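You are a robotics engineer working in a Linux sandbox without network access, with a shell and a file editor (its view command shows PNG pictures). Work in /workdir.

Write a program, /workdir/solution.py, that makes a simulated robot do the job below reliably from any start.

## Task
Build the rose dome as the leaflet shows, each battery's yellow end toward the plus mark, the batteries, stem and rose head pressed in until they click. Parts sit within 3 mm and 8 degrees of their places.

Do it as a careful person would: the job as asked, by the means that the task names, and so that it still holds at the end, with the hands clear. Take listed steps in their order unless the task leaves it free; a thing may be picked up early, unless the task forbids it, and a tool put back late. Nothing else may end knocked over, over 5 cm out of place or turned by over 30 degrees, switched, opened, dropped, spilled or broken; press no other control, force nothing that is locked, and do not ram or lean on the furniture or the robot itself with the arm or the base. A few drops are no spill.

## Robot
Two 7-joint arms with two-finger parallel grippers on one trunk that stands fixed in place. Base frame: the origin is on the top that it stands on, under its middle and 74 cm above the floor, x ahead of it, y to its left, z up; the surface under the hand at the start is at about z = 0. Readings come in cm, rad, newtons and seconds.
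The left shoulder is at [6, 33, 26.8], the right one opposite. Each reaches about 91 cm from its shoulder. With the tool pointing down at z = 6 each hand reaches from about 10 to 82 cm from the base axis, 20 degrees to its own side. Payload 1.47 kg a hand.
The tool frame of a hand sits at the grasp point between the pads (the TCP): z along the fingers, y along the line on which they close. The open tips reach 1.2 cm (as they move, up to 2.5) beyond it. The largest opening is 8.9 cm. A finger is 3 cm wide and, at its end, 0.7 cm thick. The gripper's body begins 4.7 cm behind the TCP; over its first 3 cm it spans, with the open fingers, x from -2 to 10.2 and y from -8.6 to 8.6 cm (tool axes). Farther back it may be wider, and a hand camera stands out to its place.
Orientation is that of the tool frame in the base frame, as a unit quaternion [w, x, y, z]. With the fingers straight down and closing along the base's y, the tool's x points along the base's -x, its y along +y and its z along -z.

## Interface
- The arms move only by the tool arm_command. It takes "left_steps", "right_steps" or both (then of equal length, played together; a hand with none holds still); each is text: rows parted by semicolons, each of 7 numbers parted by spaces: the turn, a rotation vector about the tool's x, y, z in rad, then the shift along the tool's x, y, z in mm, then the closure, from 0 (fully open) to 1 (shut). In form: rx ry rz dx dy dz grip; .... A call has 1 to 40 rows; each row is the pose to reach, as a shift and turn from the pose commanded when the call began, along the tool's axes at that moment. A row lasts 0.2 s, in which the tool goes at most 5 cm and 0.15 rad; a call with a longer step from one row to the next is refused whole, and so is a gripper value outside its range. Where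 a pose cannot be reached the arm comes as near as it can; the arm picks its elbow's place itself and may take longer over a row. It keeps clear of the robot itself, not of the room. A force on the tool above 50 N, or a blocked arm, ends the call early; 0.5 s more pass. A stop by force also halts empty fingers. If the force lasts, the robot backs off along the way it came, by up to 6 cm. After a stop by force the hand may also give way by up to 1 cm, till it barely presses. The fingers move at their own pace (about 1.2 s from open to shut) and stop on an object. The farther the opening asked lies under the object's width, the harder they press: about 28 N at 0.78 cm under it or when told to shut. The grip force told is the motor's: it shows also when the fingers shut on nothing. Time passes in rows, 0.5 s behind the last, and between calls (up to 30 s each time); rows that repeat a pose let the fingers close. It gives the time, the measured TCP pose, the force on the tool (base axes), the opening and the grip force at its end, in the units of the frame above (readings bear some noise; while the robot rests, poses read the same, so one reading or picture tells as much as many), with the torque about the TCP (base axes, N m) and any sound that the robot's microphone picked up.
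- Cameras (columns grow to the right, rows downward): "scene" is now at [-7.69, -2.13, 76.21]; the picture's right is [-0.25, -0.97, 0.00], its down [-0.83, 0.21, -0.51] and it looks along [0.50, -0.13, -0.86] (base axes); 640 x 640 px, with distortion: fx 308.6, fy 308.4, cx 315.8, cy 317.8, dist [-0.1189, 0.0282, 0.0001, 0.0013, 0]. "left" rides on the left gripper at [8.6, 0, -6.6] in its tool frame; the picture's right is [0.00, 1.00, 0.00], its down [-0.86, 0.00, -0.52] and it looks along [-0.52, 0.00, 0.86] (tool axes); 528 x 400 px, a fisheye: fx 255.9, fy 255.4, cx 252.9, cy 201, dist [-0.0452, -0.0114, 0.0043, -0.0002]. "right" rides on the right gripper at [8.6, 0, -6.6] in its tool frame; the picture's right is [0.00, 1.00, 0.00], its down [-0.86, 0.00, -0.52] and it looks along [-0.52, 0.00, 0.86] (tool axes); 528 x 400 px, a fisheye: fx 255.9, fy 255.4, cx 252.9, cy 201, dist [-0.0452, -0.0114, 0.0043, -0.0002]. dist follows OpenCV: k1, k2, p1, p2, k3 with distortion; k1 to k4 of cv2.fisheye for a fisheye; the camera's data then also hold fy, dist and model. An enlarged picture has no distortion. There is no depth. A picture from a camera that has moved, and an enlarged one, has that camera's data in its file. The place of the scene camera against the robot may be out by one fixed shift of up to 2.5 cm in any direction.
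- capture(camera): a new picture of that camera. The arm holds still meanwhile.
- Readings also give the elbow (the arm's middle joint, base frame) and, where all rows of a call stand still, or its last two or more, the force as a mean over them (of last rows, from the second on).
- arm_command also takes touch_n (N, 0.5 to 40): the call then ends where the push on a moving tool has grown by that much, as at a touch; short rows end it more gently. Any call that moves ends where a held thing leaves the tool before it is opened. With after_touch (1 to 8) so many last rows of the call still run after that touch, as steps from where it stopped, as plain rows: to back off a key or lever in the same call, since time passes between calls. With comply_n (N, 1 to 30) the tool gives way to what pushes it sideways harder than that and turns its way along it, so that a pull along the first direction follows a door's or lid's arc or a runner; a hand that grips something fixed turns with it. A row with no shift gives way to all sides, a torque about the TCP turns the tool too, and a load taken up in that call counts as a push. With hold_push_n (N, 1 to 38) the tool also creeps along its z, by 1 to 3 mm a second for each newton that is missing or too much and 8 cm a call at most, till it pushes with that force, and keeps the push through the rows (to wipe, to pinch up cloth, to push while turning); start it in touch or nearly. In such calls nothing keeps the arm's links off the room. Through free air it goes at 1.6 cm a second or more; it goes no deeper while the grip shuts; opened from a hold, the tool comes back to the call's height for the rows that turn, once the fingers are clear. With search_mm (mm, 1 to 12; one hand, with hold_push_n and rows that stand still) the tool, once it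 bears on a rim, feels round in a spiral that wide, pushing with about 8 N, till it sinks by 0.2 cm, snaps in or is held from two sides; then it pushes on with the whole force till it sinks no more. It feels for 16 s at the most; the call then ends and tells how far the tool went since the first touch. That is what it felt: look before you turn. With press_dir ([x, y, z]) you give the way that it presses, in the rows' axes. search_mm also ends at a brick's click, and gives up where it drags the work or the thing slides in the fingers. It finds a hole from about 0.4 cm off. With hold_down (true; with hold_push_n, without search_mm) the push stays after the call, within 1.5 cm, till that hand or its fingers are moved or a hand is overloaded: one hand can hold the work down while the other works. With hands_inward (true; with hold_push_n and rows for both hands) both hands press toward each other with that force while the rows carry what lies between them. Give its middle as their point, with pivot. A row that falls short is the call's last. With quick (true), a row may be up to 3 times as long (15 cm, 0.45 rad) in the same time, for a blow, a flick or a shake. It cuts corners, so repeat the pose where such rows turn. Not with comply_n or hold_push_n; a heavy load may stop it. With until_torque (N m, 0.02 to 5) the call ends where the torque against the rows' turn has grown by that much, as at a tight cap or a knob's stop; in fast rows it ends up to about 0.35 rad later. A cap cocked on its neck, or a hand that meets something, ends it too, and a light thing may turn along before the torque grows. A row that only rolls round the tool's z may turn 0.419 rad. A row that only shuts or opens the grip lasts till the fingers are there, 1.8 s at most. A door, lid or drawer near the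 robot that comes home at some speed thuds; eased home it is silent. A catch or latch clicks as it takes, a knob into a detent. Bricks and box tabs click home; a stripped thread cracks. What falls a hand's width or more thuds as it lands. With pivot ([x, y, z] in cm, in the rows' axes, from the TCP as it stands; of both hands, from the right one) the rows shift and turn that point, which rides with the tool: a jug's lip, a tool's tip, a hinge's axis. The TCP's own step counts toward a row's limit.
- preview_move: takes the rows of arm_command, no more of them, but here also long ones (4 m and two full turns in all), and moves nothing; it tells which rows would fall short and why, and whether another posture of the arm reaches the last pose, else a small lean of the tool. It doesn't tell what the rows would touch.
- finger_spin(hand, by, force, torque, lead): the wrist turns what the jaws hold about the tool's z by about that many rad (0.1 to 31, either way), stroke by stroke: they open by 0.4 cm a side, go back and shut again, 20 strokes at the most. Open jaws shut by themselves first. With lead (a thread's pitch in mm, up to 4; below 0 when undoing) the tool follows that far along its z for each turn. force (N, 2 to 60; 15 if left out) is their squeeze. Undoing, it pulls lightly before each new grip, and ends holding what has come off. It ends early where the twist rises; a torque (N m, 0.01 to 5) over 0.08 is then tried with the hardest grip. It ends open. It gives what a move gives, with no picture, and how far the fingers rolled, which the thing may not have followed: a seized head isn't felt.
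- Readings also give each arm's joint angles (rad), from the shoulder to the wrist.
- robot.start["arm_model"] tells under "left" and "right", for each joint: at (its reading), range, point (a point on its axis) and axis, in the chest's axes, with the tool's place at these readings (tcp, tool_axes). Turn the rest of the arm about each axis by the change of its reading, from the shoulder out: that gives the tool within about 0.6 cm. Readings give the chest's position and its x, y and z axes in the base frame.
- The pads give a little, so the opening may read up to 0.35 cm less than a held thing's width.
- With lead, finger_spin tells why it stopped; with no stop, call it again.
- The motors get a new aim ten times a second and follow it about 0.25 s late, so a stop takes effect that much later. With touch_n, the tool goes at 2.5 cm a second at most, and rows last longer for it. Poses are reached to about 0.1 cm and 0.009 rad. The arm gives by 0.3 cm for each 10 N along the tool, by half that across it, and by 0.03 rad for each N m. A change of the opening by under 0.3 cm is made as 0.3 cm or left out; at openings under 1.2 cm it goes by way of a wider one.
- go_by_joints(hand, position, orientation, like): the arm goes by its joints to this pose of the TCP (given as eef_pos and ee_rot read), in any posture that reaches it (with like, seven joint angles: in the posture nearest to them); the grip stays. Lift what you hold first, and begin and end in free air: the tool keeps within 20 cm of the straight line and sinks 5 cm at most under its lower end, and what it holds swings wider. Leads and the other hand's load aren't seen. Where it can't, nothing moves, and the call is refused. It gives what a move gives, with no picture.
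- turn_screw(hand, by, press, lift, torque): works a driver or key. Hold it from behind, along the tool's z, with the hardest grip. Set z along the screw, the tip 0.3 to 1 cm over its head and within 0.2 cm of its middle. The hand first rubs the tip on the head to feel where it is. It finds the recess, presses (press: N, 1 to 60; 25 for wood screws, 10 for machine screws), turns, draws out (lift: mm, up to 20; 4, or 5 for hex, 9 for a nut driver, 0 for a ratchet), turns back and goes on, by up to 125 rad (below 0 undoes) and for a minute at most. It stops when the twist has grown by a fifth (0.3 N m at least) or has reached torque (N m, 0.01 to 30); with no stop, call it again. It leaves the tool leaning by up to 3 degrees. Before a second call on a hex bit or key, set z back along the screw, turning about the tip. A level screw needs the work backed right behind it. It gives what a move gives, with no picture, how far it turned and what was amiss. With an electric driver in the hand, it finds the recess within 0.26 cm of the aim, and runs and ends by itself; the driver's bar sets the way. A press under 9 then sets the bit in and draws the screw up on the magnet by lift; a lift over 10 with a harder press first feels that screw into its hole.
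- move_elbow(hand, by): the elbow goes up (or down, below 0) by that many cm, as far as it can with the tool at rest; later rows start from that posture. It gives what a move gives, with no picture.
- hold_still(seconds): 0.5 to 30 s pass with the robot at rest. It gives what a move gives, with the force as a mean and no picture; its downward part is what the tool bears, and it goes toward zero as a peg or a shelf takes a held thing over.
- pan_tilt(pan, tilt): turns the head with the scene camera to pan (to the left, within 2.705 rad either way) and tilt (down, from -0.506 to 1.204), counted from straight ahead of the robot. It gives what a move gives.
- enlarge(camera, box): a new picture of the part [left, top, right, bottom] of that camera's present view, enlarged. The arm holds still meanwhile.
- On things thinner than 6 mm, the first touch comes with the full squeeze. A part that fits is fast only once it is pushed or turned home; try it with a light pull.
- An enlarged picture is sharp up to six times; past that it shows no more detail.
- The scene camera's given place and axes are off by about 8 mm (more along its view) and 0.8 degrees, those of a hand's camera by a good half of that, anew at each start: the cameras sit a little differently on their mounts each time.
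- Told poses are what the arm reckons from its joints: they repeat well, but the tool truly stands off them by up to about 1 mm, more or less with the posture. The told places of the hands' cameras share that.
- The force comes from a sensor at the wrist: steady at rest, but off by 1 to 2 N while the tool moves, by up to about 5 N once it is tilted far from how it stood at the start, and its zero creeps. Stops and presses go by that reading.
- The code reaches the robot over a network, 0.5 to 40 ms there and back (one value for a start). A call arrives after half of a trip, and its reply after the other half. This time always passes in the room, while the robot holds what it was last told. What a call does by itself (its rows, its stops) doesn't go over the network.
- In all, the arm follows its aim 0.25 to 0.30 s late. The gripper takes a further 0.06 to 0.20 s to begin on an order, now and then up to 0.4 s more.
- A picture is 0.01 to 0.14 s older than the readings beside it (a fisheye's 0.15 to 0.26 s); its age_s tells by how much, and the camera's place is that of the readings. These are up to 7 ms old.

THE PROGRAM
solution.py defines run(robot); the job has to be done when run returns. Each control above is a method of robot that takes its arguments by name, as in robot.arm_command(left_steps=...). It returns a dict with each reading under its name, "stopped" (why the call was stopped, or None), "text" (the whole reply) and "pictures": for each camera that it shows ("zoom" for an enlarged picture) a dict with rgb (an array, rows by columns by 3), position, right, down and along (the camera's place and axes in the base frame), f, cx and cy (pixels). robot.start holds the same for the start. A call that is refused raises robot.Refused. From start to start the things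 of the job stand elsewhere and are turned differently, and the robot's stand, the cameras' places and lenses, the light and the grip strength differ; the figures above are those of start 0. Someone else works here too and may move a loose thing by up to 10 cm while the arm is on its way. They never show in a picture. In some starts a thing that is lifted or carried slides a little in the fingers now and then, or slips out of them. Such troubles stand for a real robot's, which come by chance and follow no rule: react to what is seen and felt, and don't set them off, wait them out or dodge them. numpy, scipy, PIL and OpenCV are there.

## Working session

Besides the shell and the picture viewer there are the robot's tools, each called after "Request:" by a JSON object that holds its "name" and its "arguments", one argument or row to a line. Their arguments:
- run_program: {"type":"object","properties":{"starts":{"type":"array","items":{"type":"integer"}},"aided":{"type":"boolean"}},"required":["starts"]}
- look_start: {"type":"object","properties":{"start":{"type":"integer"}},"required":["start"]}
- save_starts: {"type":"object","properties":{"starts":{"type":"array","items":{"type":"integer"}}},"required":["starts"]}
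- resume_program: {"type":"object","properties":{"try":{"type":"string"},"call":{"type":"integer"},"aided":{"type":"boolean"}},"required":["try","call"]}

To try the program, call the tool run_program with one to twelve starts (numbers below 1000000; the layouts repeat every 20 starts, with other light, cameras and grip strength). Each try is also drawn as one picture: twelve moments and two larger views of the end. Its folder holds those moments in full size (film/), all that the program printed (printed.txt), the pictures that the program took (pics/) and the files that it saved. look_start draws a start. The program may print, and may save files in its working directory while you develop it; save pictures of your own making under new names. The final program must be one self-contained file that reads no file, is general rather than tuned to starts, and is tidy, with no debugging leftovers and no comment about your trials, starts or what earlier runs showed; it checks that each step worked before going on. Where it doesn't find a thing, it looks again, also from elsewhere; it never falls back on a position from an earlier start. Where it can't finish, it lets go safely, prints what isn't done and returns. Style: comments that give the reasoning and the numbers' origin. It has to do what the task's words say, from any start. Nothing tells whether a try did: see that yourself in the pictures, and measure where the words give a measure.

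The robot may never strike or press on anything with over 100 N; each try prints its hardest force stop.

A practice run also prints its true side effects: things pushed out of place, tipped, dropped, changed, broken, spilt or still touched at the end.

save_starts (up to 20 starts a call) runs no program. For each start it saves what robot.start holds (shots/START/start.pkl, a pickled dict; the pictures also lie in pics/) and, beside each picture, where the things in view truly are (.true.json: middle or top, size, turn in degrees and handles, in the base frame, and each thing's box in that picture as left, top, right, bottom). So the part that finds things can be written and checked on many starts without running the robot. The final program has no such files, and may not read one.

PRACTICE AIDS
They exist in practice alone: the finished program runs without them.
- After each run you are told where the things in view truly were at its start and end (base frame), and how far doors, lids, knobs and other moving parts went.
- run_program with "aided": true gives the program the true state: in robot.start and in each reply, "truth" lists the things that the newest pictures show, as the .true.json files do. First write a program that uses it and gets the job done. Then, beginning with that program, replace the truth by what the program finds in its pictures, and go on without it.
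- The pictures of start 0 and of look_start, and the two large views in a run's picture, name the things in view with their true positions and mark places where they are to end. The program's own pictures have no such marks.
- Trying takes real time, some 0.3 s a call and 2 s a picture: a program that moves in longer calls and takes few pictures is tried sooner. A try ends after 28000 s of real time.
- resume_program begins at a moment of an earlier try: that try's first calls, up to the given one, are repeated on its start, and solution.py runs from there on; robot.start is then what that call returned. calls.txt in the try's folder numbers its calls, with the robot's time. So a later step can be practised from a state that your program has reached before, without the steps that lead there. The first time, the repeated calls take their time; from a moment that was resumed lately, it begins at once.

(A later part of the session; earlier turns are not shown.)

```bash
cd /workdir; cat dev/e_things.py
```

```text
# ---------------------------------------------------------------- the things on the table

ABOVE = 100 * UP
FIXED = 0.002   # as a spread: this turn is not to be fitted


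def by_hue(rows):
    """The same rows, deaf to brightness: shadows and black things then count for nothing."""
    cues = rows[:, 9:]
    tinted = np.ptp(cues, axis=1, keepdims=True) > 0
    return np.hstack([rows[:, :9], np.where(tinted, 1.5 * (cues - cues.mean(1, keepdims=True)), cues)])


def widened(rows, by):
    """The same rows, scanned with a longer step from inside to outside."""
    return rows * ([1] * 6 + [by] * 3 + [1] * 3)


def beads(radius, z, size, count, turn=0.0):
    """So many spheres of this size on a level circle."""
    middles = radius * heading(turn + np.arange(count) * TURN / count) + z * UP
    return np.column_stack([middles, np.full(count, size)])


def pole(heights, size):
    return np.array([(0, 0, z, size) for z in heights], float)


class Thing:
    """Something that is found from above and that the arms keep clear of."""

    middle = np.zeros(3)   # the point by which it is found, in its own frame
    raised = 0.0           # how high its foot is expected
    rests = ()             # the ways in which it may lie after a fall: (tilt, bearing of the tilt's axis) in degrees
    askew = False          # it lies so that the scan does not know it

    def __init__(self, name, outline, solid, turns, core, sure, plan=None, pitch=0.25):
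        self.name, self.outline = name, outline
        self.solid = np.vstack(solid)   # spheres that fill it
        self.top = (self.solid[:, 2] + self.solid[:, 3]).max()
        self.turns = turns              # how often it looks the same in a full turn; 0: round
        self.core = core                # radius of the patch of table that it has to itself
        self.sure = sure                # scan score from which it counts as seen
        self.plan = outline(ABOVE) if plan is None else plan   # what the scan looks for
        self.pitch = pitch              # the scan's cell
        self.pose = None                # unknown till it is seen, and while it is held
        self.seat = None                # its pose in the base's frame, once it is built in
        self.last_place = 30 * X        # where to begin looking for it
        self.misses = []                # places where a close look did not find it

    @property
    def place(self):
        return self.pose(self.middle)

    def yaws(self):
        """Steps that move its outer edge by under three scan cells."""
        if not self.turns:
            return np.zeros(1)
        span = TURN / self.turns
        return np.linspace(0, span, int(span * length(self.plan[:, :2]).max() / (2.6 * self.pitch)) + 2)[:-1]

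    def from_scan(self, pose, view):
        """Its pose, given where the scan found its plan; of like turns the one it had before."""
        if self.pose is None or self.turns == 1:
            return pose
        turn = wrap(pose.yaw - self.pose.yaw, TURN / self.turns) if self.turns else 0.0
        return upright(pose.p, self.pose.yaw + turn)

    def gauge(self, views, guess):
        """Its exact pose from close views, with the share of its outline that was seen there."""
        turns = np.linspace(-0.35, 0.35, 9) if self.turns else [0.0]
        return locate(views, self.outline, [guess * Pose(R=rot(turn * UP)) for turn in turns], 1.6,
                      [0.3, 0.3, 0.5, FIXED, FIXED, 0.1 if self.turns else FIXED])

    def spheres(self, pose):
        return placed(pose.p[None], pose.R[None], self.solid)[0]

    def lowest(self, pose):
        """The height of its underside."""
        return pose.p[2] if pose.tilt < 0.1 else (self.spheres(pose)[:, 2:] @ [1, -1]).min()

    def extent(self, pose):
        """Points all over what is measured of it, by which a picture is framed."""
        return pose(all_round(self.outline))

    def obstacles(self):
        return [balls(self.spheres(self.pose))]


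class Board(Thing):
    """A wooden plate; parts may lie on it."""

    def __init__(self, name, half, pegs, turns, sure, pitch):
        super().__init__(name, slab_outline(*half), pegs, turns, 0, sure, pitch=pitch)
        self.half = np.array(half)

    def from_scan(self, pose, view):
        """Fingers pass close by its edges and pegs, so the scan's coarse steps are not good enough."""
        pose = super().from_scan(pose, view)
        exact, score = fit([view], self.outline, pose, [0.4, 0.4, FIXED, FIXED, FIXED, 0.04], 0.8)
        return exact if score > 0.3 else pose

    def obstacles(self):
        return super().obstacles() + [block(self.pose, self.half)]


class Base(Thing):
    def __init__(self):
        cradles = [(x, y, 2.8, 1.0) for x in (-1.9, 0, 1.9) for y in (CRADLE_Y, -CRADLE_Y)]
        super().__init__("base", base_outline, [cradles, pole([3.0, 3.9, 4.8, 5.7], 0.72)], 1, 7.0, 0.72,
                         base_outline(ABOVE)[::2], 0.33)
        # What the scan sees of it when the cover hides its marks, and when the dome is on as well.
        covered = np.vstack([rim(PLINTH_TOP, PLINTH_R, PAPER, n=48), by_hue(rim(DECK + 1.5, 5.2, GREEN))])
        knob = np.vstack([rim(PLINTH_TOP + FLANGE, 1.7, YELLOW, n=16), rim(PLINTH_TOP + KNOB_TOP, 1.0, YELLOW, n=8)])
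        self.covered, self.domed = (Thing("base", None, self.solid, 0, 7.0, sure, plan, 0.33)
                                    for sure, plan in ((0.6, covered), (0.3, np.vstack([covered, knob]))))

    def from_scan(self, pose, view):
        """The parts are lined up with its marks, so the scan's steps of 10 degrees are not good enough."""
        exact, score = fit([view], base_outline, pose, [0.4, 0.4, FIXED, FIXED, FIXED, 0.15], 0.6)
        return exact if score > 0.3 else pose

    def obstacles(self):
        return super().obstacles() + [cylinder(self.pose.p, PLINTH_R, PLINTH_TOP), cylinder(self.pose.p, 5.3, DECK)]


class Leaflet(Thing):
    def __init__(self):
        super().__init__("leaflet", leaflet_outline, [pole([0], 0)], 1, 0, 0.45,
                         widened(leaflet_outline(ABOVE), 1.5), 0.5)

    def yaws(self):
        return np.radians(np.arange(-30, 31, 2.0))   # it stands facing the robot

    def obstacles(self):
        back, face = self.pose.inverse(), unit([-LEAFLET_TOP, 0, LEAFLET_BACK])

        def distance(points):
            p = back(points)
            return np.maximum.reduce([p @ face, np.abs(p[..., 1]) - 21, p[..., 2] - LEAFLET_TOP, p[..., 0] - 19.3])
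        return [distance]


# ---------------------------------------------------------------- the parts and their grips

ROUND = np.arange(16) * TURN / 16
LEANS = (0.0, 0.22, -0.22, 0.42, -0.42, 0.6, -0.6)


def grips(sides, leans, low, contact, width, across=0.0, ahead=0.0):
    """Grips from above, as (tool pose in the part's frame, cost), the camera toward each of sides.

    The fingers' lowest corner is at height low, and at height contact the pads' middle is on
    the part's axis, but for across (along the tool's y) and ahead (the axis toward the camera).
    """
    made = []
    for lean in leans:
        slope, rise = np.tan(abs(lean)) + 1e-9, contact - low
        covered = min(rise / slope, 2 * FINGER_HALF / np.cos(lean) - rise * slope)
        way = 1 if lean >= 0 else -1
        for side in sides:
            R = pointing_down(side, lean)
            corner = low * UP + (way * (covered - rise * slope) / 2 - ahead) * heading(side)
            made.append((Pose(corner + R @ [-way * FINGER_HALF, across, -tip_reach(width)], R),
                         3 * abs(lean) + 8 * lean ** 2))
    return made


def along_leaves(count, leans, low, contact, width, across):
    """One pad on a leaf's tip, the other against the two leaves opposite."""
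    leaves = np.arange(count) * TURN / count
    return [grip for way in (1, -1)
            for grip in grips(leaves + way * np.pi / 2, leans, low, contact, width, way * across)]


def from_below(ups, depth, width):
    """Grips that reach so far up from a part's foot and lean toward one of the sides that may then be turned up."""
    over = Pose(R=rot(np.pi * X))
    # Over the table the hand can lean by 0.65 rad toward its camera, and by 1.1 rad away from it.
    return [(over * grip, 8 * (2.2 - abs(lean) - (1.1 if lean > 0 else 0.65)))
            for lean in (1.1, 0.8, 0.55, 0.4, -0.85, -1.0, -1.4)
            for grip, _ in grips(np.pi * (lean < 0) - np.array(ups), [lean], -depth, -depth / 2, width)]


class Part(Thing):
    """A thing that is built in: how it is gripped and where it goes."""

    click = False    # it has to be pressed home
    heavy = False    # it has to hang straight
    clear = False    # the camera sees through it
    green = False    # it is hard to tell from the green build behind it
    squeeze = 0.0    # the opening that is asked for to hold it
    pushes = 3, 6, 4, 9  # the forces with which it is helped onto its guide and along it
    slack = 0.4      # it is down when it bears within so much of its height
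    play = 0.6       # seen farther from the axis, it is not on its guide
    tint = GREEN     # how it stands out from the table
    spare = None     # grips, widths and opening for when it lies overturned

    def fitting(self, grips, widths, wide, height, lead, **traits):
        self.usual = grips, widths, wide
        self.hold_by(self.usual)
        self.loose = wide          # the opening with which the fingers leave it in the build
        self.height = height       # of its foot in the finished dome
        self.lead = lead           # how far above that it meets what guides it
        self.held_outline = self.outline
        self.fast = False          # whether it has clicked
        vars(self).update(traits)
        return self

    def hold_by(self, hold):
        """Use these grips, the least and greatest opening while they hold, and the opening with which they come."""
        self.grips, self.widths, self.wide = hold
        self.overturned = hold is self.spare
        self.tries = np.zeros(len(self.grips))   # how often each grip has come to nothing

    @property
    def askew(self):
        return self.pose.tilt > 0.25

    def gauge_resting(self, views, place):
        """Its pose near place, whichever way up it lies; it may also lean on something by some 25 degrees."""
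        def attempt(tilt, bearing):
            rest = Pose(R=rot(np.radians(tilt) * heading(np.radians(bearing))))
            rest = rest.shifted(-at_height(rest(self.solid[:, :3].mean(0)), self.lowest(rest)))
            yaws = np.arange(0, TURN if tilt % 180 else TURN / (self.turns or 50), 0.13)
            guess = max((upright(place, yaw) * rest for yaw in yaws),
                        key=lambda guess: sum(search(view, self.outline, [guess], 4.5)[1] for view in views[::2]))
            pose, _ = locate(views, self.outline, [guess], 4.5, [0.3, 0.3, 0.5, 0.15, 0.15, 0.15])
            pose, score = fit(views, self.outline, pose, [0.3, 0.3, 0.3, 0.15, 0.15, 0.15])
            log("  rest", tilt, bearing, "%.2f" % score, "tilt %.0f" % np.degrees(pose.tilt))   #D
            # Upside down, much of the outline is the same; what counts is how many edges are explained.
            return (score - 0.3) * sum(len(in_picture(view, pose, self.outline)[0]) for view in views), pose, score

        found = [attempt(*rest) for rest in self.rests]
        if max(score for *_, score in found) < 0.45:
            found += [attempt(self.rests[0][0] + 25, bearing) for bearing in (90, -90, 0)]
        return max(found, key=lambda one: one[0])[1:]

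    def seats(self):
        """Its poses in the finished dome, in the base's frame; the leaflet lines all up with x."""
        count = self.turns or len(ROUND)
        return [upright(self.height * UP, k * TURN / count) for k in range(count)]

    def gauge_built(self, views, due):
        """Its pose in the build. Green on green, any edge counts; clutter alone then scores under 0.3."""
        if self.clear:
            return locate(views, dome_foot_outline, [due], 0.9, [0.3, 0.3, FIXED, FIXED, FIXED, FIXED])
        if self.green:
            pose, score = fit(views, lambda eye: self.outline(eye) * ([1] * 9 + [0] * 3), due,
                              [0.15, 0.15, 0.2, FIXED, FIXED, 0.08 if self.turns else FIXED])
            if score > 0.42:
                return pose, score
        return self.gauge(views, due)

    def gauge_held(self, view, guess):
        """Its pose in the fingers. One view tells depth poorly, so that is trusted unless it has slid."""
        spread = np.array([0.3, 0.15, 0.04, 0.02, 0.05, 0.1 if self.turns else FIXED])
        found, _ = search(view, self.held_outline, [guess], 1.3, view.tool.axis)
        fits = [fit([view], self.held_outline, start, spread, frame=view.tool.R) for start in (guess, found)]
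        # Mostly it has stayed where it was; a slide has to explain clearly more edges.
        stayed, slid = (score * len(in_picture(view, pose, self.held_outline)[0]) for pose, score in fits)
        pose, score = fits[int(slid > 1.15 * stayed)]
        if length(pose.p - guess.p) > 0.25:
            spread[2], spread[4] = 0.5, 0.12
            pose, score = fit([view], self.held_outline, pose, spread, frame=view.tool.R)
        return pose, score


class Battery(Part):
    def __init__(self):
        solid = [(x, 0, CELL_R, CELL_R) for x in np.linspace(-1.8, 1.8, 5)]
        super().__init__("battery", battery_outline, solid, 1, 1.0, 0.75, by_hue(battery_outline(ABOVE)))
        # The fingers have to fit between the cradle's lugs, 3.4 cm apart and 1.1 cm above its foot.
        # It first bears on the clips, 0.65 cm above its place.
        self.fitting(grips([0, np.pi], LEANS, 0.25, 1.1, 1.4), (1.1, 1.7), 2.7, CRADLE_Z + 0.05, 1.5,
                     click=True, slack=0.9, loose=2.2, rests=[(0, 0)])

    def rolled(self, pose, post=None):
        """The same pose with the grips on top; beside the post they lean by 0.2 rad, so that the inner finger misses it."""
        along, middle = pose.R[:, 0], pose(CELL_R * UP)
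        across = unit(np.cross(UP, along))
        roll = 0 if post is None else -0.2 * np.sign(across @ (middle - post))
        return Pose(middle, axes_from(np.cross(along, across), across) @ rot(roll * X)) * Pose(-CELL_R * UP)

    def seats(self):
        return [self.rolled(Pose([0, side * CRADLE_Y, self.height]), np.zeros(3)) for side in (1, -1)]


class Rose(Part):
    """It lies on its side, x upward. The pads take its bloom from above; the tool leans to stand it up."""

    middle = BLOOM_Z * UP
    askew = False

    def __init__(self):
        solid = [pole([BLOOM_Z], BLOOM_R), pole([0.6], 0.85), pole([1.8], 1.1)]
        super().__init__("rose head", socket_outline, solid, 0, 2.0, 0.85, by_hue(rim(BLOOM_R, 2.3, RED)), 0.4)
        made = []
        for lean in np.radians([35, 45, 55, 65, 75, 85]):
            for side in (0.0, 0.2, -0.2):
                R = pointing_down(side, lean)
                # The tips reach 1.3 cm past the bloom's middle.
                made.append((Pose(self.middle + R[:, 2] * (1.3 - tip_reach(5.0)), R), 2 * abs(lean - 0.9) + 5 * abs(side)))
        self.fitting(made, (4.0, 5.9), 7.0, 11.6, 0.9, click=True, green=True, play=1.6, tint=RED, rests=[(75, 0)])

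    def lying(self, foot, bloom):
        axis = unit(bloom - foot)
        return Pose(foot, axes_from(axis, np.cross(axis, UP) + 1e-6 * Y))

    def bloom(self, views, guess):
        """The middle of the red ball near guess, or None."""
        points = []
        for view in views:
            red = view.shades[..., 0] - view.shades[..., 1:].max(-1) > 0.55
            pixels = np.argwhere(ndimage.binary_opening(red))[:, ::-1].astype(np.int32)
            pixels = pixels[length(pixels - view.pixels(guess)) < 3.6 * view.scale(guess)]
            if len(pixels) < 6 * view.scale(guess) ** 2:   # its outline holds about 15 square cm
                return None
            hull = cv2.moments(cv2.convexHull(pixels))
            points.append(view.camera.p + view.rays(np.array([hull["m10"], hull["m01"]]) / hull["m00"]))
        return crossing([view.camera.p for view in views], points, guess)

    def pointing(self, views, bloom):
        """Its pose with the socket in the greenest of all directions round the bloom."""
        k = np.arange(1500) + 0.5   # a golden-angle spiral spreads directions evenly
        rise = 1 - 2 * k / len(k)
        ways = heading(2.39996 * k) * np.sqrt(1 - rise ** 2)[:, None] + UP * rise[:, None]
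        ways = ways[ways[:, 2] > -0.42]   # lower, the socket would be in the table
        score = 0
        for view in views:
            green = view.shades[..., 1] - view.shades[..., 0]
            green = cv2.GaussianBlur(np.clip(green - np.median(green), 0, 0.3), (0, 0), 0.35 * view.scale(bloom))
            score = score + sample(green, view.pixels(bloom + 3.6 * ways)[:, None])[:, 0]
        return self.lying(bloom + BLOOM_Z * ways[score.argmax()], bloom)

    def from_scan(self, pose, view):
        return self.pointing([view], pose.p + BLOOM_R * UP)

    def gauge(self, views, guess):
        bloom = self.bloom(views, guess(self.middle))
        if bloom is None:
            return guess, 0.0
        if guess.tilt < 0.3:   # upright, it hides its socket
            return guess.shifted(bloom - guess(self.middle)), 1.0
        pose, score = fit(views, socket_outline, self.pointing(views, bloom), [0.3, 0.3, 0.3, 0.1, 0.1, 0.1], 0.4)
        return self.lying(pose.p, bloom), score

    gauge_built = gauge

    def gauge_resting(self, views, place):
        return self.gauge(views, self.lying(place + BLOOM_R * UP + BLOOM_Z * X, place + BLOOM_R * UP))

    def extent(self, pose):
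        return pose(np.vstack([np.zeros(3), self.middle + BLOOM_R * np.vstack([np.eye(3), -np.eye(3)])]))

    def gauge_held(self, view, guess):
        """Squeezed, the bloom stays where it is but may turn, so the socket is looked for all round."""
        found, _ = search(view, socket_outline, [guess], 1.3, view.camera.axis)
        pose, score = fit([view], socket_outline, found, [0.3, 0.3, 0.3, 0.1, 0.1, 0.1])
        return Pose(pose.p, between(guess.axis, guess(self.middle) - pose.p) @ guess.R), score


class Bow(Part):
    """It is soft: the fingers squash it along the line on which they close, and it springs back."""

    def __init__(self):
        loops = [beads(r, z, size, 2) for r, z, size in ((2.2, 0.8, 0.6), (3.7, 1.0, 1.0), (3.9, 1.9, 0.9))]
        tails = [beads(r, 0.4, size, 2, np.radians(-48)) for r, size in ((2.4, 0.5), (3.9, 0.8))]
        super().__init__("bow", bow_outline, [pole([0.6], 1.4), *loops, *tails], 2, 1.5, 0.62, by_hue(bow_outline(ABOVE)))
        # The pads take its ring between loops and tails; asked for 1.95 cm, they hold it with about 7 N.
        # The ring is oval then, yet just wide enough for the knob's edge to enter, at which it springs round.
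        self.fitting(grips([-0.47, np.pi - 0.47], LEANS, 0.2, 0.8, 2.4), (1.6, 3.2), 4.3, PLINTH_TOP + FLANGE,
                     KNOB_TOP - FLANGE, squeeze=1.95, tint=RED, rests=[(0, 0), (180, 0), (144, 0)])
        self.spare = from_below([np.pi / 2, -np.pi / 2], 0.45, 2.4), self.widths, 3.8

    def gauge_built(self, views, due):
        """The knob tells where it has to be; only its turn is open."""
        def outline(eye):
            return past_post(bow_outline(eye), eye, KNOB_R, KNOB_TOP - FLANGE)
        return max((fit(views, outline, due * Pose(R=rot(turn * UP)), [0.1, 0.1, 0.2, FIXED, FIXED, 0.05])
                    for turn in np.linspace(-0.48, 0.48, 13)), key=lambda found: found[1])

    def gauge_held(self, view, guess):
        across = guess.R.T @ view.tool.R[:, 1]
        squash = np.eye(3) - (1 - view.gap / (2 * BOW_R)) * np.outer(across, across)
        self.held_outline = moved(Pose(R=squash), bow_outline)
        return super().gauge_held(view, guess)


def leaf_part(name, outline, count, height, leaf, sure, pitch, plan, on_side):
    """on_side: its tilt when it lies on its hub's foot and two leaves."""
    solid = [pole([0.6, height - 0.6], 0.65)] + [beads(r, z, size, count) for r, z, size in leaf]
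    part = Part(name, outline, solid, count, 0.7, sure, plan, pitch)
    gaps = (np.arange(count) + 0.5) * TURN / count   # between its leaves
    part.rests = [(0, 0), (180, 0), (on_side, np.degrees(gaps[0]) - 90)]
    part.spare = from_below(gaps + np.pi, 0.75, 1.3), (1.0, 1.7), 2.7
    return part


def make_parts():
    """The parts in the leaflet's order."""
    solid = [beads(3.9, 1.3, 1.35, 16), beads(2.0, 1.4, 1.3, 6), pole([2.8], 1.25)]
    cover = Part("moss cover", cover_outline, solid, 0, 5.0, 0.65,
                 by_hue(np.vstack([rim(1.5, 5.2, GREEN), rim(4, 1.2, -YELLOW, n=12)])), 0.4)
    cover.fitting(grips(ROUND, LEANS, 2.95, 3.6, 2.3), (1.9, 2.7), 3.8, DECK, 1.75, rests=[(0, 0)])

    ring = Part("light ring", ring_outline, [beads(1.7, 0.55, 0.58, 12)], 8, 2.0, 0.73, ring_outline(ABOVE)[:56], 0.2)
    ring.fitting(grips(ROUND, LEANS, 0.2, 0.7, 4.3), (3.8, 4.9), 5.8, 5.2, 1.2, tint=BRIGHT, rests=[(0, 0), (180, 0), (90, 0)])
    ring.spare = from_below(ROUND, 1.0, 4.3), *ring.usual[1:]

    shaft = np.vstack([rim(z, STEM_R, GREEN, n=8) for z in (3, 4, 5, 6, 7, 7.5)] + [rim(2, HUB_R, GREEN, n=16)])
    stem = Part("stem", stem_outline, [pole(np.arange(0.3, 7.5, 0.59), 0.33), pole([1.8], 0.68)], 0, 0.7, 0.5, shaft, 0.2)
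    # It stands in a socket of the peg board. The tips take it just over its collar, and push on that.
    stem.fitting(grips(ROUND, LEANS[:3], 2.1, 3.6, 0.6, ahead=0.7), (0.3, 0.9), 2.4, 4.8, 1.6,
                 click=True, green=True, raised=1.2, held_outline=stem_foot_outline, rests=[(94, 0), (0, 0)])
    # Lying, it is pinched with the fingers' lower corner 0.15 cm over the table, and the other one clear of its collar.
    pinches = [(pointing_down(side + np.pi * (lean < 0), lean), side, lean) for side in ROUND for lean in (1.05, 1.2, -1.2, -1.35)]
    stem.spare = [(Pose(5 * UP - 0.3 * heading(side) + R @ [np.sign(lean) * -FINGER_HALF, 0, -tip_reach(0.6)], R),
                   6 * (1.35 - abs(lean))) for R, side, lean in pinches], *stem.usual[1:]

    pair = leaf_part("leaf pair", pair_outline, 2, 1.8, [(1.5, 1.1, 0.8), (2.5, 1.3, 1.2), (3.8, 1.5, 0.8)],
                     0.7, 0.25, pair_outline(ABOVE)[:-48], 71)
    # Pinched by its leaves' edges it would roll; leaning, the fingers reach its hub with one corner.
    pair.fitting(grips([0, np.pi], [0.42, -0.42], 0.9, 1.3, 1.3) + grips([0, np.pi], [0.6, -0.6], 0.7, 1.1, 1.3),
                 (1.1, 1.7), 2.7, 6.8, 5.7, green=True)

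    trio = leaf_part("leaf trio", trio_outline, 3, 1.8, [(1.4, 1.2, 0.6), (2.3, 1.2, 0.8)],
                     0.72, 0.25, trio_outline(ABOVE)[:-48], 51)
    trio.fitting(along_leaves(3, LEANS, 0.3, 1.3, 4.8, 0.78), (3.4, 5.3), 6.2, 8.6, 3.9, green=True)

    star = leaf_part("sepal star", star_outline, 5, 1.2, [(1.4, 1.0, 0.45)], 0.5, 0.2,
                     np.vstack([star_outline(ABOVE)[:-48], widened(by_hue(rim(1.1, 1.55, GREEN, n=20)), 3.5)]), 49)
    star.fitting(along_leaves(5, LEANS, 0.2, 1.05, 3.45, 0.17), (2.7, 3.9), 4.8, 10.4, 2.1, green=True)

    # The thin gold band is scanned as two steps, each with its inner sample on the band.
    band = [rim(0.2, DOME_R - 0.1 + 0.27 * way, way * (YELLOW + DARK), n=24) for way in (1, -1)]
    dome = Part("dome", knob_outline, [beads(5.1, 1.0, 1.0, 16), pole([6.1, 9, 11.6], 6.1), pole([18, 19.7], 1.2)], 0, 5.8,
                0.36, np.vstack(band + [rim(FLANGE, 1.66, YELLOW, n=32), rim(20.5, KNOB_R, YELLOW, n=16)]))
    dome.fitting(grips(ROUND, LEANS[:5], 18.5, 19.7, 2.1), (1.7, 2.5), 4.0, PLINTH_TOP, 3.6, heavy=True, clear=True,
                 pushes=(3, 3, 3), slack=0.7, play=0.9, held_outline=band_outline)
    return [Battery(), Battery(), cover, ring, stem, pair, trio, star, Rose(), dome, Bow()]


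def make_boards():
    """The peg board, with the stem's socket at (-8.5, 4), and the small battery rest."""
    pegs = [(0, 4, 1.7, 0.3), (8.5, 4, 1.7, 0.3), (-5.5, -4.5, 1.7, 0.3), (5.5, -4.5, 1.7, 0.3), (-8.5, 4, 1.9, 0.9)]
    return [Board("peg board", (12, 8, 1.0), pegs, 2, 0.55, 0.5), Board("rest", (4, 4, 0.8), [pole([0], 0)], 4, 0.58, 0.33)]
```

```bash
cd /workdir; head -c 29000 dev/h_job.py
```

```text
# ---------------------------------------------------------------- the job

ATTEMPTS = 7


def rising(tool):
    """The way up by 1 cm in the plane of the pads."""
    across = tool.R[:, 1]
    way = UP - across * across[2]
    return way / way[2]


def approach(tool):
    """The way to a grip: from where the fingers clear the part, along them, then down between them."""
    over = tool.shifted(2 * rising(tool))
    return [over.shifted(-5.2 * tool.axis), over, tool]


class Job(Cell):
    """Builds the dome, part by part: take it, line it up, lower it, press it, look at it."""

    def build(self):
        if not resumed(self):   #D
            self.survey()   #D
        self.survey()   #F
        for part in self.parts:
            if part.seat: continue   #D
            checkpoint(self, part)   #D
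            lost = None
            for attempt in range(ATTEMPTS):
                try:
                    log("=====", part.name, self.last["clock"])   #D
                    if attempt:
                        self.let_go()
                    if lost:
                        self.find(lost)
                    self.build_in(part)
                    break
                except Trouble as trouble:
                    print(f"{part.name}: {trouble}")
                    log("TROUBLE", part.name, trouble)   #D
                    lost = trouble.thing if isinstance(trouble, Lost) else None
            else:
                part.seat = None
                raise Trouble(f"the {part.name} would not go in")

    def build_in(self, part):
        if part.seat is None:
            for thing in (self.base, part):
                if thing.pose is None:
                    self.find(thing)
            if part not in (self.stem, self.rose):   # those two are taken as they lie
                self.stand_up(part)
            hand = self.take(part, self.ways_in)
            if hand is None:
                self.make_way(part)
                hand = self.take(part, self.ways_in)
            if hand is None:
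                raise Trouble("no hand has room to take it and build it in")
            self.put_in(hand)
        self.inspect(part)

    def make_way(self, part):
        """Set a neighbour aside that is in the way, or else the part itself, for a better grip."""
        loose = sorted((other for other in self.parts if other.pose and not other.seat and other is not self.stem),
                       key=lambda other: length(other.place - part.place))
        in_the_way = [other for other in loose[:4] if other is not part and self.plan(part, self.ways_in(part), [other])]
        for other in in_the_way + [part] * (part in loose):
            log("MAKE WAY", other.name)   #D
            hand = self.take(other, self.ways_aside)
            if hand:
                self.gauge_held(hand)
                return self.set_down(hand, self.ways_aside(other))

    # ---- choosing

    def free_seats(self, part):
        taken = [other.seat.p for other in self.built()[1:] if other.name == part.name]
        return [seat for seat in part.seats() if all(length(seat.p - p) > 1 for p in taken)]

    def build_top(self):
        return max(thing.top + (thing.seat.p[2] if thing.seat else 0) for thing in self.built())

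    def ways_in(self, part):
        """The part's last stretch to each of its seats, from 2 cm over all that is built so far."""
        seats = [self.base.pose * seat for seat in self.free_seats(part)]
        return [[Pose(at_height(seat.p, self.build_top() + 2), seat.R), seat] for seat in seats]

    def ways_aside(self, part, count=1, R=None):
        """Its last stretch to so many bare patches of the table, near by and in easy reach, in eight turns.

        It comes to lie as it lay before, or else with the axes R.
        """
        pose = part.pose or self.origin
        pose = pose if R is None else Pose(pose.p, R)
        place = pose(part.middle)
        spots = np.mgrid[20:51:2.5, -50:51:2.5, 1:2].reshape(3, -1).T
        # Tall things need a wider berth than flat ones: the gripper's body is 8 cm wider than the fingers.
        room = np.min([np.minimum(distance(spots), distance(spots + 9 * UP) - 8 * (distance(spots + 9 * UP) < 14))
                       for distance in self.obstacles([part])[1:]], 0)
        room = np.minimum(room, length(spots[:, None, :2] - FEET).min(1) - 15)
        merit, ends = np.minimum(room, part.core + 8) - 0.05 * length(spots - place), []
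        foot = pose.shifted(-at_height(place, part.lowest(pose)))
        for _ in range(count):
            spot = spots[merit.argmax()]
            merit[length(spots - spot) < 12] = -np.inf
            ends += [upright(at_height(spot, 0), turn) * foot for turn in ROUND[::2]]
        return [[end.shifted(6 * UP), end] for end in ends]

    def reach(self, hand, ways, gap, touched):
        """What each of the tool's ways costs this hand, with the other one parked."""
        keys = np.round([[*way[-1].p, *way[-1].R.ravel()] for way in ways], 2) + 0.0
        _, first, back = np.unique(keys, axis=0, return_index=True, return_inverse=True)
        return hand.postures([ways[i] for i in first], gap, touched, other=False)[0][back.ravel()]

    def touched(self, part):
        """What the hand comes near on purpose when it takes the part."""
        return [part] + self.built() * self.on_base(part)

    def finger_room(self, part, ignore=()):
        """For each grip, the room round the fingers while they close."""
        fingers = np.vstack([finger_spheres(gap) for gap in np.linspace(np.mean(part.widths), part.wide, 3)])
        takes = [part.pose * grip for grip, _ in part.grips]
        # Raised by 0.45 cm, so that what the part stands on does not count as being in the way.
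        spheres = placed(np.array([take.p + 0.45 * UP for take in takes]), np.array([take.R for take in takes]), fingers)
        room = room_left(spheres, self.obstacles(self.touched(part) + list(ignore)))
        return np.where((spheres[..., 2] - spheres[..., 3]).min(1) - 0.45 > self.floor(part.place) - 0.3 * (not part.askew), room, -1)

    def plan(self, part, ends, ignore=()):
        """The hands and grips (by number) that can take the part and bring it down one of the ways ends, the best first."""
        takes = [approach(part.pose * grip)[::2] for grip, _ in part.grips]
        puts = [[pose * grip for pose in way] for grip, _ in part.grips for way in ends]
        room = self.finger_room(part, ignore)
        own = np.array([cost for _, cost in part.grips]) + 12 * np.maximum(0, 0.55 - room) + 2.5 * part.tries
        own[room < -0.15] = np.inf
        options = []
        for hand in self.hands:
            costs = own + self.reach(hand, takes, part.wide, self.touched(part) + list(ignore))
            if np.isfinite(costs).any():
                costs += self.reach(hand, puts, np.mean(part.widths), self.built()).reshape(len(takes), -1).min(1)
                options += [(cost, hand, k) for k, cost in enumerate(costs) if np.isfinite(cost)]
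        options.sort(key=lambda option: option[0])
        log("plan", part.name, len(options), [(round(c, 1), h.name[0], round(float(np.arcsin(-part.grips[k][0].R[2, 0])), 2), room[k].round(2)) for c, h, k in options[:3]])   #D
        return [option[1:] for option in options]

    # ---- taking

    def take(self, part, ends):
        """Look at the part, grip it and lift it; gives the hand, or None if there is no room for that.

        ends(part) gives the ways down which the part is to go afterwards.
        """
        on_base = self.on_base(part)
        scanned = not part.askew and self.vacant(part, part.place)
        if scanned:
            options = self.plan(part, ends(part))
            self.glance(options[0][0] if options else self.hands[int(part.place[1] < 0)], part)
        for _ in range(3):
            before, room = part.pose, self.finger_room(part)
            for hand, k in self.plan(part, ends(part))[:6]:
                hand.set_gap(part.loose if on_base and not part.overturned else part.wide)
                grip = part.grips[k][0]
                way = approach(before * grip)[::2]
                views = self.sight(hand, way[0], part.extent(before), way, self.touched(part))
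                if views:
                    hand.glide(way[0])
                    break
            else:
                return None
            pose, score = part.gauge_built(views, before) if on_base and part.green else part.gauge(views, before)
            show(f"take_{part.name}", views, [(pose, part.outline)])   #D
            log("gauge", pose.p, "moved", pose.p - before.p, "yaw %.1f tilt %.1f score %.2f" % (np.degrees(pose.yaw), np.degrees(pose.tilt), score))   #D
            if score < SEEN:
                part.tries[k] += 1
                part.misses.append(part.place)
                raise Trouble("from close by it is not where it was seen") if scanned else Lost(part)
            self.record(part, pose)
            # The grip was chosen for the rough pose; it holds good if the exact one is much the same.
            if (length(pose(grip.p) - before(grip.p)) < 1.2 and length(rotvec(pose.R @ before.R.T)) < 0.4
                    and self.finger_room(part)[k] > min(0.3, room[k] - 0.1)):
                break
        part.tries[k] += 1
        hover, over, tool = approach(part.pose * grip)
        hand.glide(hover)
        if hand.follow([over, tool], step=0.5, touch_n=5) and hand.pose.p[2] - tool.p[2] > 0.25:
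            raise Trouble("the fingers met something on their way down")
        hand.set_gap(part.squeeze)
        log("closed", hand.gap, hand.reading("finger_force"), "off", hand.pose.p - tool.p, "F", hand.force)   #D
        if not hand.grips(part):
            raise Trouble(f"the fingers closed to {hand.gap:.1f} cm, and not on it")
        hand.part, hand.held, self.origin = part, hand.pose.inverse() * part.pose, part.pose
        self.record(part, None)
        if on_base:
            hand.glide(tool.shifted((self.build_top() + 2 - self.origin.p[2]) * UP), step=1.2)
        else:
            hand.glide(over, hover, step=1.2)
        return hand

    def gauge_held(self, hand):
        """See how the part sits in the fingers now."""
        part = hand.part
        points = hand.held(part.held_outline(hand.held.inverse()(hand.camera.p))[:, :3])
        middle, radius = points.mean(0), length(points - points.mean(0)).max()
        here = hand.aim
        if part.green:
            hand.follow([self.backdrop(hand, here(middle), radius + 0.3)])
        view = hand.shot(hand.pose(points), 1.5)
        log("backdrop", hand.aim.p - here.p)   #D
        hand.glide(here)
        guess = view.tool * hand.held
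        view.load = ()
        pose, score = part.gauge_held(view, guess)
        show(f"held_{part.name}", view, [(pose, part.held_outline)])   #D
        log("held", (pose.p - guess.p) @ view.tool.R, np.degrees(rotvec(pose.R @ guess.R.T) @ view.tool.R), "score %.2f" % score, "gap", hand.gap)   #D
        if score >= SEEN:
            hand.held = view.tool.inverse() * pose

    # ---- building in

    def landmarks(self):
        """Outlines in the base's frame: one by which the build is found, and that of its free top."""
        if not self.cover.seat:
            return base_outline, base_outline
        if self.dome.seat:
            return (moved(self.dome.seat, knob_outline),) * 2
        if not self.stem.seat:
            return moved(self.cover.seat, cover_outline), post_outline
        moss = moved(self.cover.seat, moss_outline)

        def mound(eye):
            return np.vstack([moss(eye), plinth_outline(eye)])
        bare = self.built()[-1]
        if bare is self.stem or bare.height + bare.top < 11:
            low = POST_TOP + 0.6 if bare is self.stem else bare.height + 1.9
            return mound, lambda eye: shaft_outline(low, self.stem.height + STEM_LENGTH, eye)
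        return mound, mound

    def gauge_base(self, views, whole, top):
        turn = 0.05 if whole is base_outline else FIXED
        standing = upright(at_height(self.base.pose.p, 0), self.base.pose.yaw)
        pose, score = locate(views, whole, [standing], 1.6, [0.3, 0.3, 0.04, FIXED, FIXED, turn])
        if score < 0.7 * SEEN:   # the build itself hides much of it
            show("lost_base", views, [(pose, whole)])   #D
            raise Lost(self.base)
        exact, share = fit(views, top, pose, [0.08, 0.08, 0.03, FIXED, FIXED, FIXED], 0.15)
        show("base", views, [(pose, whole), (exact, top)])   #D
        log("base", pose.p, "moved", pose.p - self.base.pose.p, "yaw %.1f score %.2f" % (np.degrees(pose.yaw), score), "top", exact.p - pose.p, "%.2f" % share)   #D
        self.record(self.base, exact if share > 0.5 else pose)

    def line_up(self, hand, part):
        """Bring the part over the best of its seats and measure both; gives that seat."""
        seats = self.free_seats(part)
        ways = [[pose * hand.held.inverse() for pose in way] for way in self.ways_in(part)]
        costs = self.reach(hand, ways, hand.gap, self.built())
        points = self.base.pose(np.vstack([all_round(outline) for outline in self.landmarks()]))
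        for i in np.argsort(costs)[:4]:
            views = np.isfinite(costs[i]) and self.sight(hand, ways[i][0], points, ways[i], self.built())
            if views:
                self.gauge_base(views, *self.landmarks())
                self.gauge_held(hand)
                hand.glide(ways[i][0])
                return seats[i]
        raise Trouble("there is no room to bring it over the base")

    def sink(self, hand, goal, till=-0.8, force=3, step=0.4):
        """Go straight down, at most till so far over goal; True if the load bears on something first."""
        if hand.aim.p[2] < goal.p[2] + till:
            return False
        stopped = hand.follow([Pose(at_height(hand.aim.p, goal.p[2] + till), goal.R)], step=step, touch_n=force)
        if stopped: log("lowered", hand.pose.p - goal.p, "F", hand.force - self.unloaded, "M", hand.reading("moment"), hand.gap, force)   #D
        return bool(stopped)

    def lower(self, hand, pose):
        """Lower the part to pose, feeling for the way in where it lands on a rim. True when it is down."""
        part = hand.part
        goal, clicks = pose * hand.held.inverse(), self.clicks
        hand.glide(Pose(at_height(goal.p, hand.aim.p[2]), goal.R))
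        self.unloaded = hand.force
        if self.sink(hand, goal, part.lead + 0.4):
            return False
        for force in part.pushes:
            # A stop takes 0.25 s, so the rim is passed slowly.
            bears = self.sink(hand, goal, part.lead - 0.5, force, 0.15) or self.sink(hand, goal, force=force, step=0.3)
            over = hand.pose.p[2] - goal.p[2]
            if self.clicks > clicks or not bears or over < part.slack:
                return bears or self.clicks > clicks
            if over > part.lead - 0.6 and force == 6:   # a mere graze would have given way to that
                hand.send([hand.aim] * 3, hold_push_n=5, search_mm=3, press_dir=[round(float(v), 3) for v in -hand.aim.R[2]])
                log("SEARCH", hand.pose.p - goal.p, self.last["text"][:0], self.last["stopped"])   #D
                if self.clicks > clicks:
                    return True
        # Held askew, it may jam on its guide; let go, it slides down by itself.
        return not part.click and over < part.lead - 1.0

    def press(self, hand, clicks):
        """Push down in steps of up to 8 N till the part clicks; 40 N is more than any of them needs."""
        # A push from a bent arm also pushes toward its shoulder; the aim is moved against that.
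        out = hand.aim.p - hand.chain.shoulder
        sway = out * [1, 1, 0] * out[2] / (out[:2] @ out[:2])
        for _ in range(26):
            felt = hand.force - self.unloaded
            if self.clicks > clicks or felt[2] > 40:
                break
            sink = 0.03 * min(8, 44 - felt[2])
            stopped = hand.send([hand.aim.shifted(sink * (sway - UP) + 0.01 * felt * [1, 1, 0])])
            log("  press", hand.pose.p, hand.force - self.unloaded, hand.gap)   #D
            if stopped:
                break
        hand.send([Pose(hand.pose.p, hand.aim.R)])
        return self.clicks > clicks

    def withdrawn(self, hand):
        """The tool's pose raised in the plane of the pads, till the fingers are 2 cm over the build."""
        lowest = hand.aim(finger_spheres(hand.gap)[:, :3])[:, 2].min() - 0.35
        return hand.aim.shifted(max(self.build_top() + 2 - lowest, 0) * rising(hand.aim))

    def put_in(self, hand):
        """Carry the hand's part to the base, low over the table, set it in its place and let go."""
        part = hand.part
        for _ in range(3):
            seat, clicks = self.line_up(hand, part), self.clicks
            above = hand.aim
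            try:
                down = self.lower(hand, self.base.pose * seat) and (not part.click or self.press(hand, clicks))
            except Lost:   # it has slid out right over its place, so that is where it is looked for
                down = True
            if down:
                hand.part, part.seat, part.fast = None, seat, self.clicks > clicks
                self.record(part, self.base.pose * seat)
                self.builder = hand, self.base.pose.inverse() * self.withdrawn(hand)
                part.hold_by(part.usual)
                hand.set_gap(part.loose)
                return hand.glide(self.withdrawn(hand), step=1.5)
            hand.glide(Pose(at_height(hand.aim.p, above.p[2]), hand.aim.R), step=1.0)
        raise Trouble("it does not go home")

    def view_built(self, part):
        """The pose in which a part is seen in the build, with the hand clear of it."""
        hand, above = self.builder
        # The base is light and goes along with whatever steers a part, so it is measured in the same pictures.
        marks = (plinth_outline,) * 2 if part is self.dome else () if self.dome.seat else self.landmarks()
        points = np.vstack([self.base.pose(all_round(mark)) for mark in marks] + [part.extent(part.pose)] * (part is not self.dome))
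        sights = (self.sight(hand, self.base.pose * Pose(R=rot(turn * UP)) * above, points)
                  for turn in (0, 0.8, -0.8, 1.6, -1.6, np.pi))
        views = next(filter(None, sights), None)
        if not views:
            raise Trouble(f"there is no room to look at the {part.name} in its place")
        if marks:
            self.gauge_base(views, *marks)
        pose, score = part.gauge_built(views, part.pose)
        show(f"inspect_{part.name}", views, [(pose, part.outline)])   #D
        log("inspect", pose.p - part.pose.p, "turn %.1f score %.2f" % (np.degrees(length(rotvec(pose.R @ part.pose.R.T))), score))   #D
        return pose if score >= SEEN else None

    def inspect(self, part):
        """See that the part stays in its place; if not, it counts as loose again."""
        pose = self.view_built(part)
        if pose is None:
            part.seat = None
            raise Lost(part)
        off, turn = pose.p - part.pose.p, length(rotvec(pose.R @ part.pose.R.T))
        if max(length(off[:2]), abs(off[2])) > part.play or turn > np.radians(5.5) or part.click and not part.fast:
            part.seat, part.pose = None, pose
            raise Trouble(f"it sits loose, {length(off):.1f} cm and {np.degrees(turn):.0f} degrees off its place")
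        if self.dome.seat:
            self.centre_dome(pose if part is self.dome else self.view_built(self.dome))
        if part is not self.parts[-1]:
            self.glance(self.builder[0], self.base)

    def centre_dome(self, pose):
        """Nothing guides the dome, and the bow may drag it; it has to be seen well within the task's 3 mm."""
        for allowed in (0.16, 0.19, 0.22, 0.25):
            if pose is None:
                raise Trouble("the dome's foot is not to be seen on the base")
            if length((pose.p - self.dome.pose.p)[:2]) < allowed:
                return
            self.shift_dome(pose, (self.dome.pose.p - pose.p) * [1, 1, 0])
            pose = self.view_built(self.dome)
        raise Trouble("the dome does not stay in the middle of the base")

    def shift_dome(self, pose, by):
        """Lift the dome a little by the top of its knob, across the bow's loops, and shift it."""
        hand, dome = self.builder[0], self.dome
        pose = upright(pose.p, self.base.pose.yaw)
        options = grips([0, np.pi], LEANS[:5], FLANGE + 1.55, KNOB_TOP - 0.6, 2.1)
        ways = [approach(pose * grip)[::2] for grip, _ in options]
        k = np.argmin(self.reach(hand, ways, dome.wide, self.built()) + [cost for _, cost in options])
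        hand.set_gap(dome.wide)
        views = self.sight(hand, ways[k][0], dome.extent(pose), ways[k], self.built())
        if not views:
            raise Trouble("there is no room to take the dome by its knob")
        # The knob is measured itself, so that closing on it does not move the dome.
        knob, score = fit(views, knob_outline, pose, [0.1, 0.1, 0.03, FIXED, FIXED, FIXED])
        show("knob", views, [(knob, knob_outline)])   #D
        hover, over, tool = approach((knob if score >= SEEN else pose) * options[k][0])
        hand.glide(hover)
        if not hand.follow([over, tool], step=0.5, touch_n=5):
            hand.set_gap(0)
            foot = hand.pose.inverse()(pose.p)
            log("SHIFT", by, knob.p - pose.p, round(score, 2), hand.gap, hand.pose.p - tool.p)   #D
            hand.glide(tool.shifted(0.4 * UP), step=0.2)
            hand.align(foot, pose.p + by)
            self.sink(hand, tool, step=0.15)
            hand.set_gap(dome.wide)
        hand.glide(over, hover, step=1.5)

    # ---- putting aside

    def set_down(self, hand, ends):
        """Put what the hand holds down at the end of one of these ways of the part, or else elsewhere, and go up."""
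        part = hand.part
        spare = self.ways_aside(part, 5)
        ways = [[pose * hand.held.inverse() for pose in way] for way in ends + spare]
        costs = [20 * way[-1].tilt + 6 * (way in spare) for way in ends + spare]
        chosen = hand.go(ways, costs, touched=self.boards)
        self.unloaded = hand.force   #D
        # With no way to anywhere, it is at least lowered onto what is under it.
        self.sink(hand, hand.aim.shifted(-part.lowest(hand.aim * hand.held) * UP) if chosen is None else ways[chosen][-1])
        self.record(part, hand.pose * hand.held)
        hand.part = None
        hand.set_gap(part.wide)
        hand.glide(approach(hand.aim)[0], step=1.5)
        self.overhead(hand, part.place)

    def stand_up(self, part):
        """Bring a fallen part back on its foot: from upside down onto its side, and from there upright."""
        for _ in range(6):
            if part.pose.tilt < 0.6:
                return
            if part.overturned:
                self.turn_over(part)
            else:
                self.tip_over(part)
            self.find(part)
        raise Trouble("it does not come to stand on its foot")

    def turn_over(self, part):
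        """Take it by its foot, lean the hand over as far as it goes, and set it down; its weight does the rest."""
        hand = self.take(part, self.ways_aside)
        if hand is None:
            raise Trouble("no hand has room to turn it over")
        leans = (-1.15, -1.0, -0.85) if hand.held.axis[0] > 0 else (0.7, 0.55, 0.4)
        self.set_down(hand, [way for lean in leans for way in self.ways_aside(part, 2, pointing_down(0, lean) @ hand.held.R)])
        log("turned over", np.degrees(part.pose.tilt), part.pose.p)   #D

    def tip_over(self, part):
        """Stroke the top of a part that lies on its side toward its foot, with the fingers' edges."""
        way, points = -heading(bearing(part.pose.axis)), part.extent(part.pose)
        top, floor = points[points[:, 2].argmax()], self.floor(part.place)
        aside = (top - part.pose.p) @ np.cross(UP, way)
        gap = max(2 * abs(aside) - 0.7, 0)
        # The tips pass over it once it stands; 2.5 cm take it well past its balance.
        height = floor + max(part.extent(Pose())[:, 2].max() + 0.15, 0.75 * (top[2] - floor))
        touch = at_height(top - aside * np.cross(UP, way), height + tip_reach(gap)) - FINGER_HALF * way
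        start, end = touch - 1.5 * way, touch + 2.5 * way
        ways = [[Pose(p, pointing_down(bearing(side))) for p in (start + 6 * UP, start, end)] for side in (way, -way)]
        self.record(part, None)
        for hand in self.hands[::1 if top[1] > 0 else -1]:
            self.park(hand.other)
            hand.set_gap(gap)
            chosen = hand.go(ways, need=0.3)
            if chosen is not None:
                hand.follow(ways[chosen][1:], step=0.3, touch_n=3)
                log("tipped", gap, height, hand.pose.p - end)   #D
                return hand.glide(hand.aim.shifted(6 * UP))
        raise Trouble("no hand has room to tip it upright")

    def let_go(self):
        """After trouble: put back what a hand holds, open the fingers and go up."""
        for hand in self.hands:
            if hand.part:
                hand.follow([hand.aim.shifted(UP)])
                self.set_down(hand, [[self.origin.shifted(6 * UP), self.origin]])
            elif hand.pose.p[2] < 28:
                hand.set_gap(min(hand.gap + 1.2, FULL_GAP))
                hand.follow(approach(hand.aim)[1::-1], step=1.5)
                self.overhead(hand, hand.pose.p)

    def stand_back(self):
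        """Leave both hands empty and out at the sides."""
        for step in (self.let_go, self.let_go, *(partial(self.park, hand) for hand in self.hands)):
            try:
                step()
            except (Trouble, self.robot.Refused) as trouble:
                print(f"While standing back: {trouble}.")


def run(robot):
    job = Job(robot)
    try:
        if not experiment(job):   #D
            job.build()   #D
        job.build()   #F
    except (Trouble, robot.Refused) as trouble:
        print(f"Stopped: {trouble}.")
        log("GAVE UP", trouble)   #D
    job.stand_back()
    undone = [part.name for part in job.parts if part.seat is None]
    print(f"Not built in: {', '.join(undone)}." if undone else "The rose dome is built.")
    log("END", job.last["clock"])   #D
```

```bash
cd /workdir; tail -c +29001 dev/h_job.py; cat dev/y_dev.py
```

```text
# dev helpers
import pickle, time, sys
from PIL import Image
np.set_printoptions(precision=2,suppress=True,linewidth=220,legacy='1.25')
_log=[None,0,time.process_time()]
def log(*a):
    if _log[0] is None: _log[0]=open('log.txt','a')
    print(*a,file=_log[0],flush=True)
def keep(name,view):
    d={k:((v.p,v.R) if isinstance(v,Pose) else v) for k,v in view.__dict__.items() if k not in('shades','rgb')}
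    Image.fromarray(view.rgb).save(name+'.png'); pickle.dump(d,open(name+'.pkl','wb'))
def load(name):
    v=View.__new__(View); d=pickle.load(open(name,'rb'))
    v.__dict__={k:(Pose(*x) if k in('told','camera','tool') and x is not None else x) for k,x in d.items()}; v.__dict__.setdefault('gap',8.88); v.__dict__.setdefault('load',())
    if 'rgb' not in d: v.rgb=np.array(Image.open(name[:-4]+'.png').convert('RGB'))
    return v
def draw(view,pose,outline,name=None,im=None,col=(255,0,255)):
    im=view.rgb.copy() if im is None else im
    for u in in_picture(view,pose,outline)[1]: cv2.circle(im,(int(round(u[0]*16)),int(round(u[1]*16))),20,col,-1,cv2.LINE_AA,4)
    if name: Image.fromarray(im).save(name+'.png')
    return im
def show(name,views,marks):
    _log[1]+=1; name='%03d_%s'%(_log[1],name.split()[-1] if ' ' not in name else name.split('_')[0]+'_'+name.split()[-1])
    views=views if isinstance(views,list) else [views]; ims=[]
    for k,v in enumerate(views):
        keep(f'v{name}{k}',v); im=v.rgb.copy()
        for j,(p,o) in enumerate(marks): draw(v,p,o,im=im,col=((255,0,255),(0,255,255))[j%2])
        ims.append(cv2.resize(im,(528,528)))
    Image.fromarray(np.hstack(ims)).save(f's{name}.jpg',quality=85); pickle.dump([(p.p,p.R) for p,_ in marks],open(f'm{name}.pkl','wb')); log('  [%s cpu %.0f]'%(name,time.process_time()-_log[2]))
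def log_things(c):
    log('things',[(t.name.split()[-1],t.pose and t.place.round(1).tolist()) for t in c.things])
def _pp(p): return p and (p.p,p.R)
def checkpoint(j,part):
    k=j.parts.index(part)
    pickle.dump(dict(clock=j.last['clock'],yaw=j.base_yaw,things=[(_pp(t.pose),_pp(t.seat),t.last_place) for t in j.things],
        hands=[(_pp(h.mount),_pp(h.camera),_pp(h.aim),h.closure) for h in j.hands]),open(f'cp{k}.pkl','wb'))
def resumed(j):
    import glob,os
    if j.last['clock']<1: return False
    d=pickle.load(open('/workdir/resume.pkl','rb')); P=lambda x:x and Pose(*x)
    for t,(a,b,c) in zip(j.things,d['things']): t.pose,t.seat,t.last_place=P(a),P(b),c
    for h,(a,b,c,e) in zip(j.hands,d['hands']): h.mount,h.camera,h.aim,h.closure=P(a),P(b),P(c),e
    j.base_yaw=d['yaw']; j.blind=False; j.calibrated=True; return True

import os
def start_no():
    try: return int(os.getcwd().split('start')[-1].split('/')[0])
    except Exception: return -1
def true_of(j,part,near,hand):
    T=[t for t in j.robot.capture(camera='scene').get('truth',[])+j.robot.capture(camera=hand.name).get('truth',[]) if t['name'].split()[-1]==part.name.split()[-1]]
    return min(T,key=lambda t:length((np.array(t['centre'])-near)[:2]),default=None)
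def shake_off(j,hand,rnd,side=4.5,tilt=.6):
    part=hand.part; hand.glide(hand.aim*Pose([0,rnd.uniform(-side,side),0]))
    c=hand.aim(hand.held.p); w=unit(rnd.normal(size=3)*[1,1,0])*rnd.uniform(.3,1)*tilt*(not part.heavy)
    ends=[hand.aim.turned(rot(a*UP)@w,c).shifted(.7*UP) for a in ROUND]
    cost=hand.postures([[hand.aim,hand.aim.toward(e,.5),e] for e in ends],hand.gap)[0]
    if np.isfinite(cost.min()): hand.go([[ends[rnd.choice(np.flatnonzero(np.isfinite(cost)))]]])
    hand.part=None; part.last_place=c
    hand.closure=float(np.clip(1-(hand.gap+1.5)/FULL_GAP,0,1)); v=rnd.normal(size=3)*[.35,.35,0]
    hand.send([hand.aim.shifted(v*k) for k in range(1,5)]); log('DROPPED',part.name,c,w); return c
def experiment(j):
    import traceback
    n=start_no(); log('start',n,os.getcwd())
    if not 1000<=n<2000: return False
    rnd=np.random.default_rng(n); j.survey(); P=j.parts
    def truth(part,hand):
        t=true_of(j,part,part.last_place,hand); log('TRUE',part.name,t and (t['centre'],t['tilt'])); return t
    f0=j.find
    def find(part):
        try: f0(part)
        finally: truth(part,j.hands[int(part.last_place[1]<0)])
    j.find=find
    for k in [(5,7,10,4),(6,3,5,4),(10,7,6,3),(3,10,4,5)][n//100%4]:
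      part=P[k]
      try:
        log('=====',part.name,j.last['clock'])
        for _ in range(3):
            hand=j.take(part,j.ways_aside)
            if hand is None: log('TROUBLE no take'); break
            hand.go([[w[0].shifted(rnd.uniform(4,12)*UP)*hand.held.inverse()] for w in j.ways_aside(part,3) if abs(w[0].p[1])<42])
            c=shake_off(j,hand,rnd,1,1.5); j.let_go(); j.find(part)
            if part.pose.tilt>.6: break
        for _ in range(3):
            try:
                j.let_go()
                if part.pose is None: j.find(part)
                if part is j.stem:
                    j.build_in(part); truth(part,j.builder[0])
                else: j.stand_up(part)
                log('TROUBLE none: RECOVERED',part.name); break
            except Trouble as e:
                log('TROUBLE',repr(e))
                if isinstance(e,Lost): j.record(part,None)
      except Exception as e: log('TROUBLE',traceback.format_exc()[-600:]); j.let_go()
    return True
```

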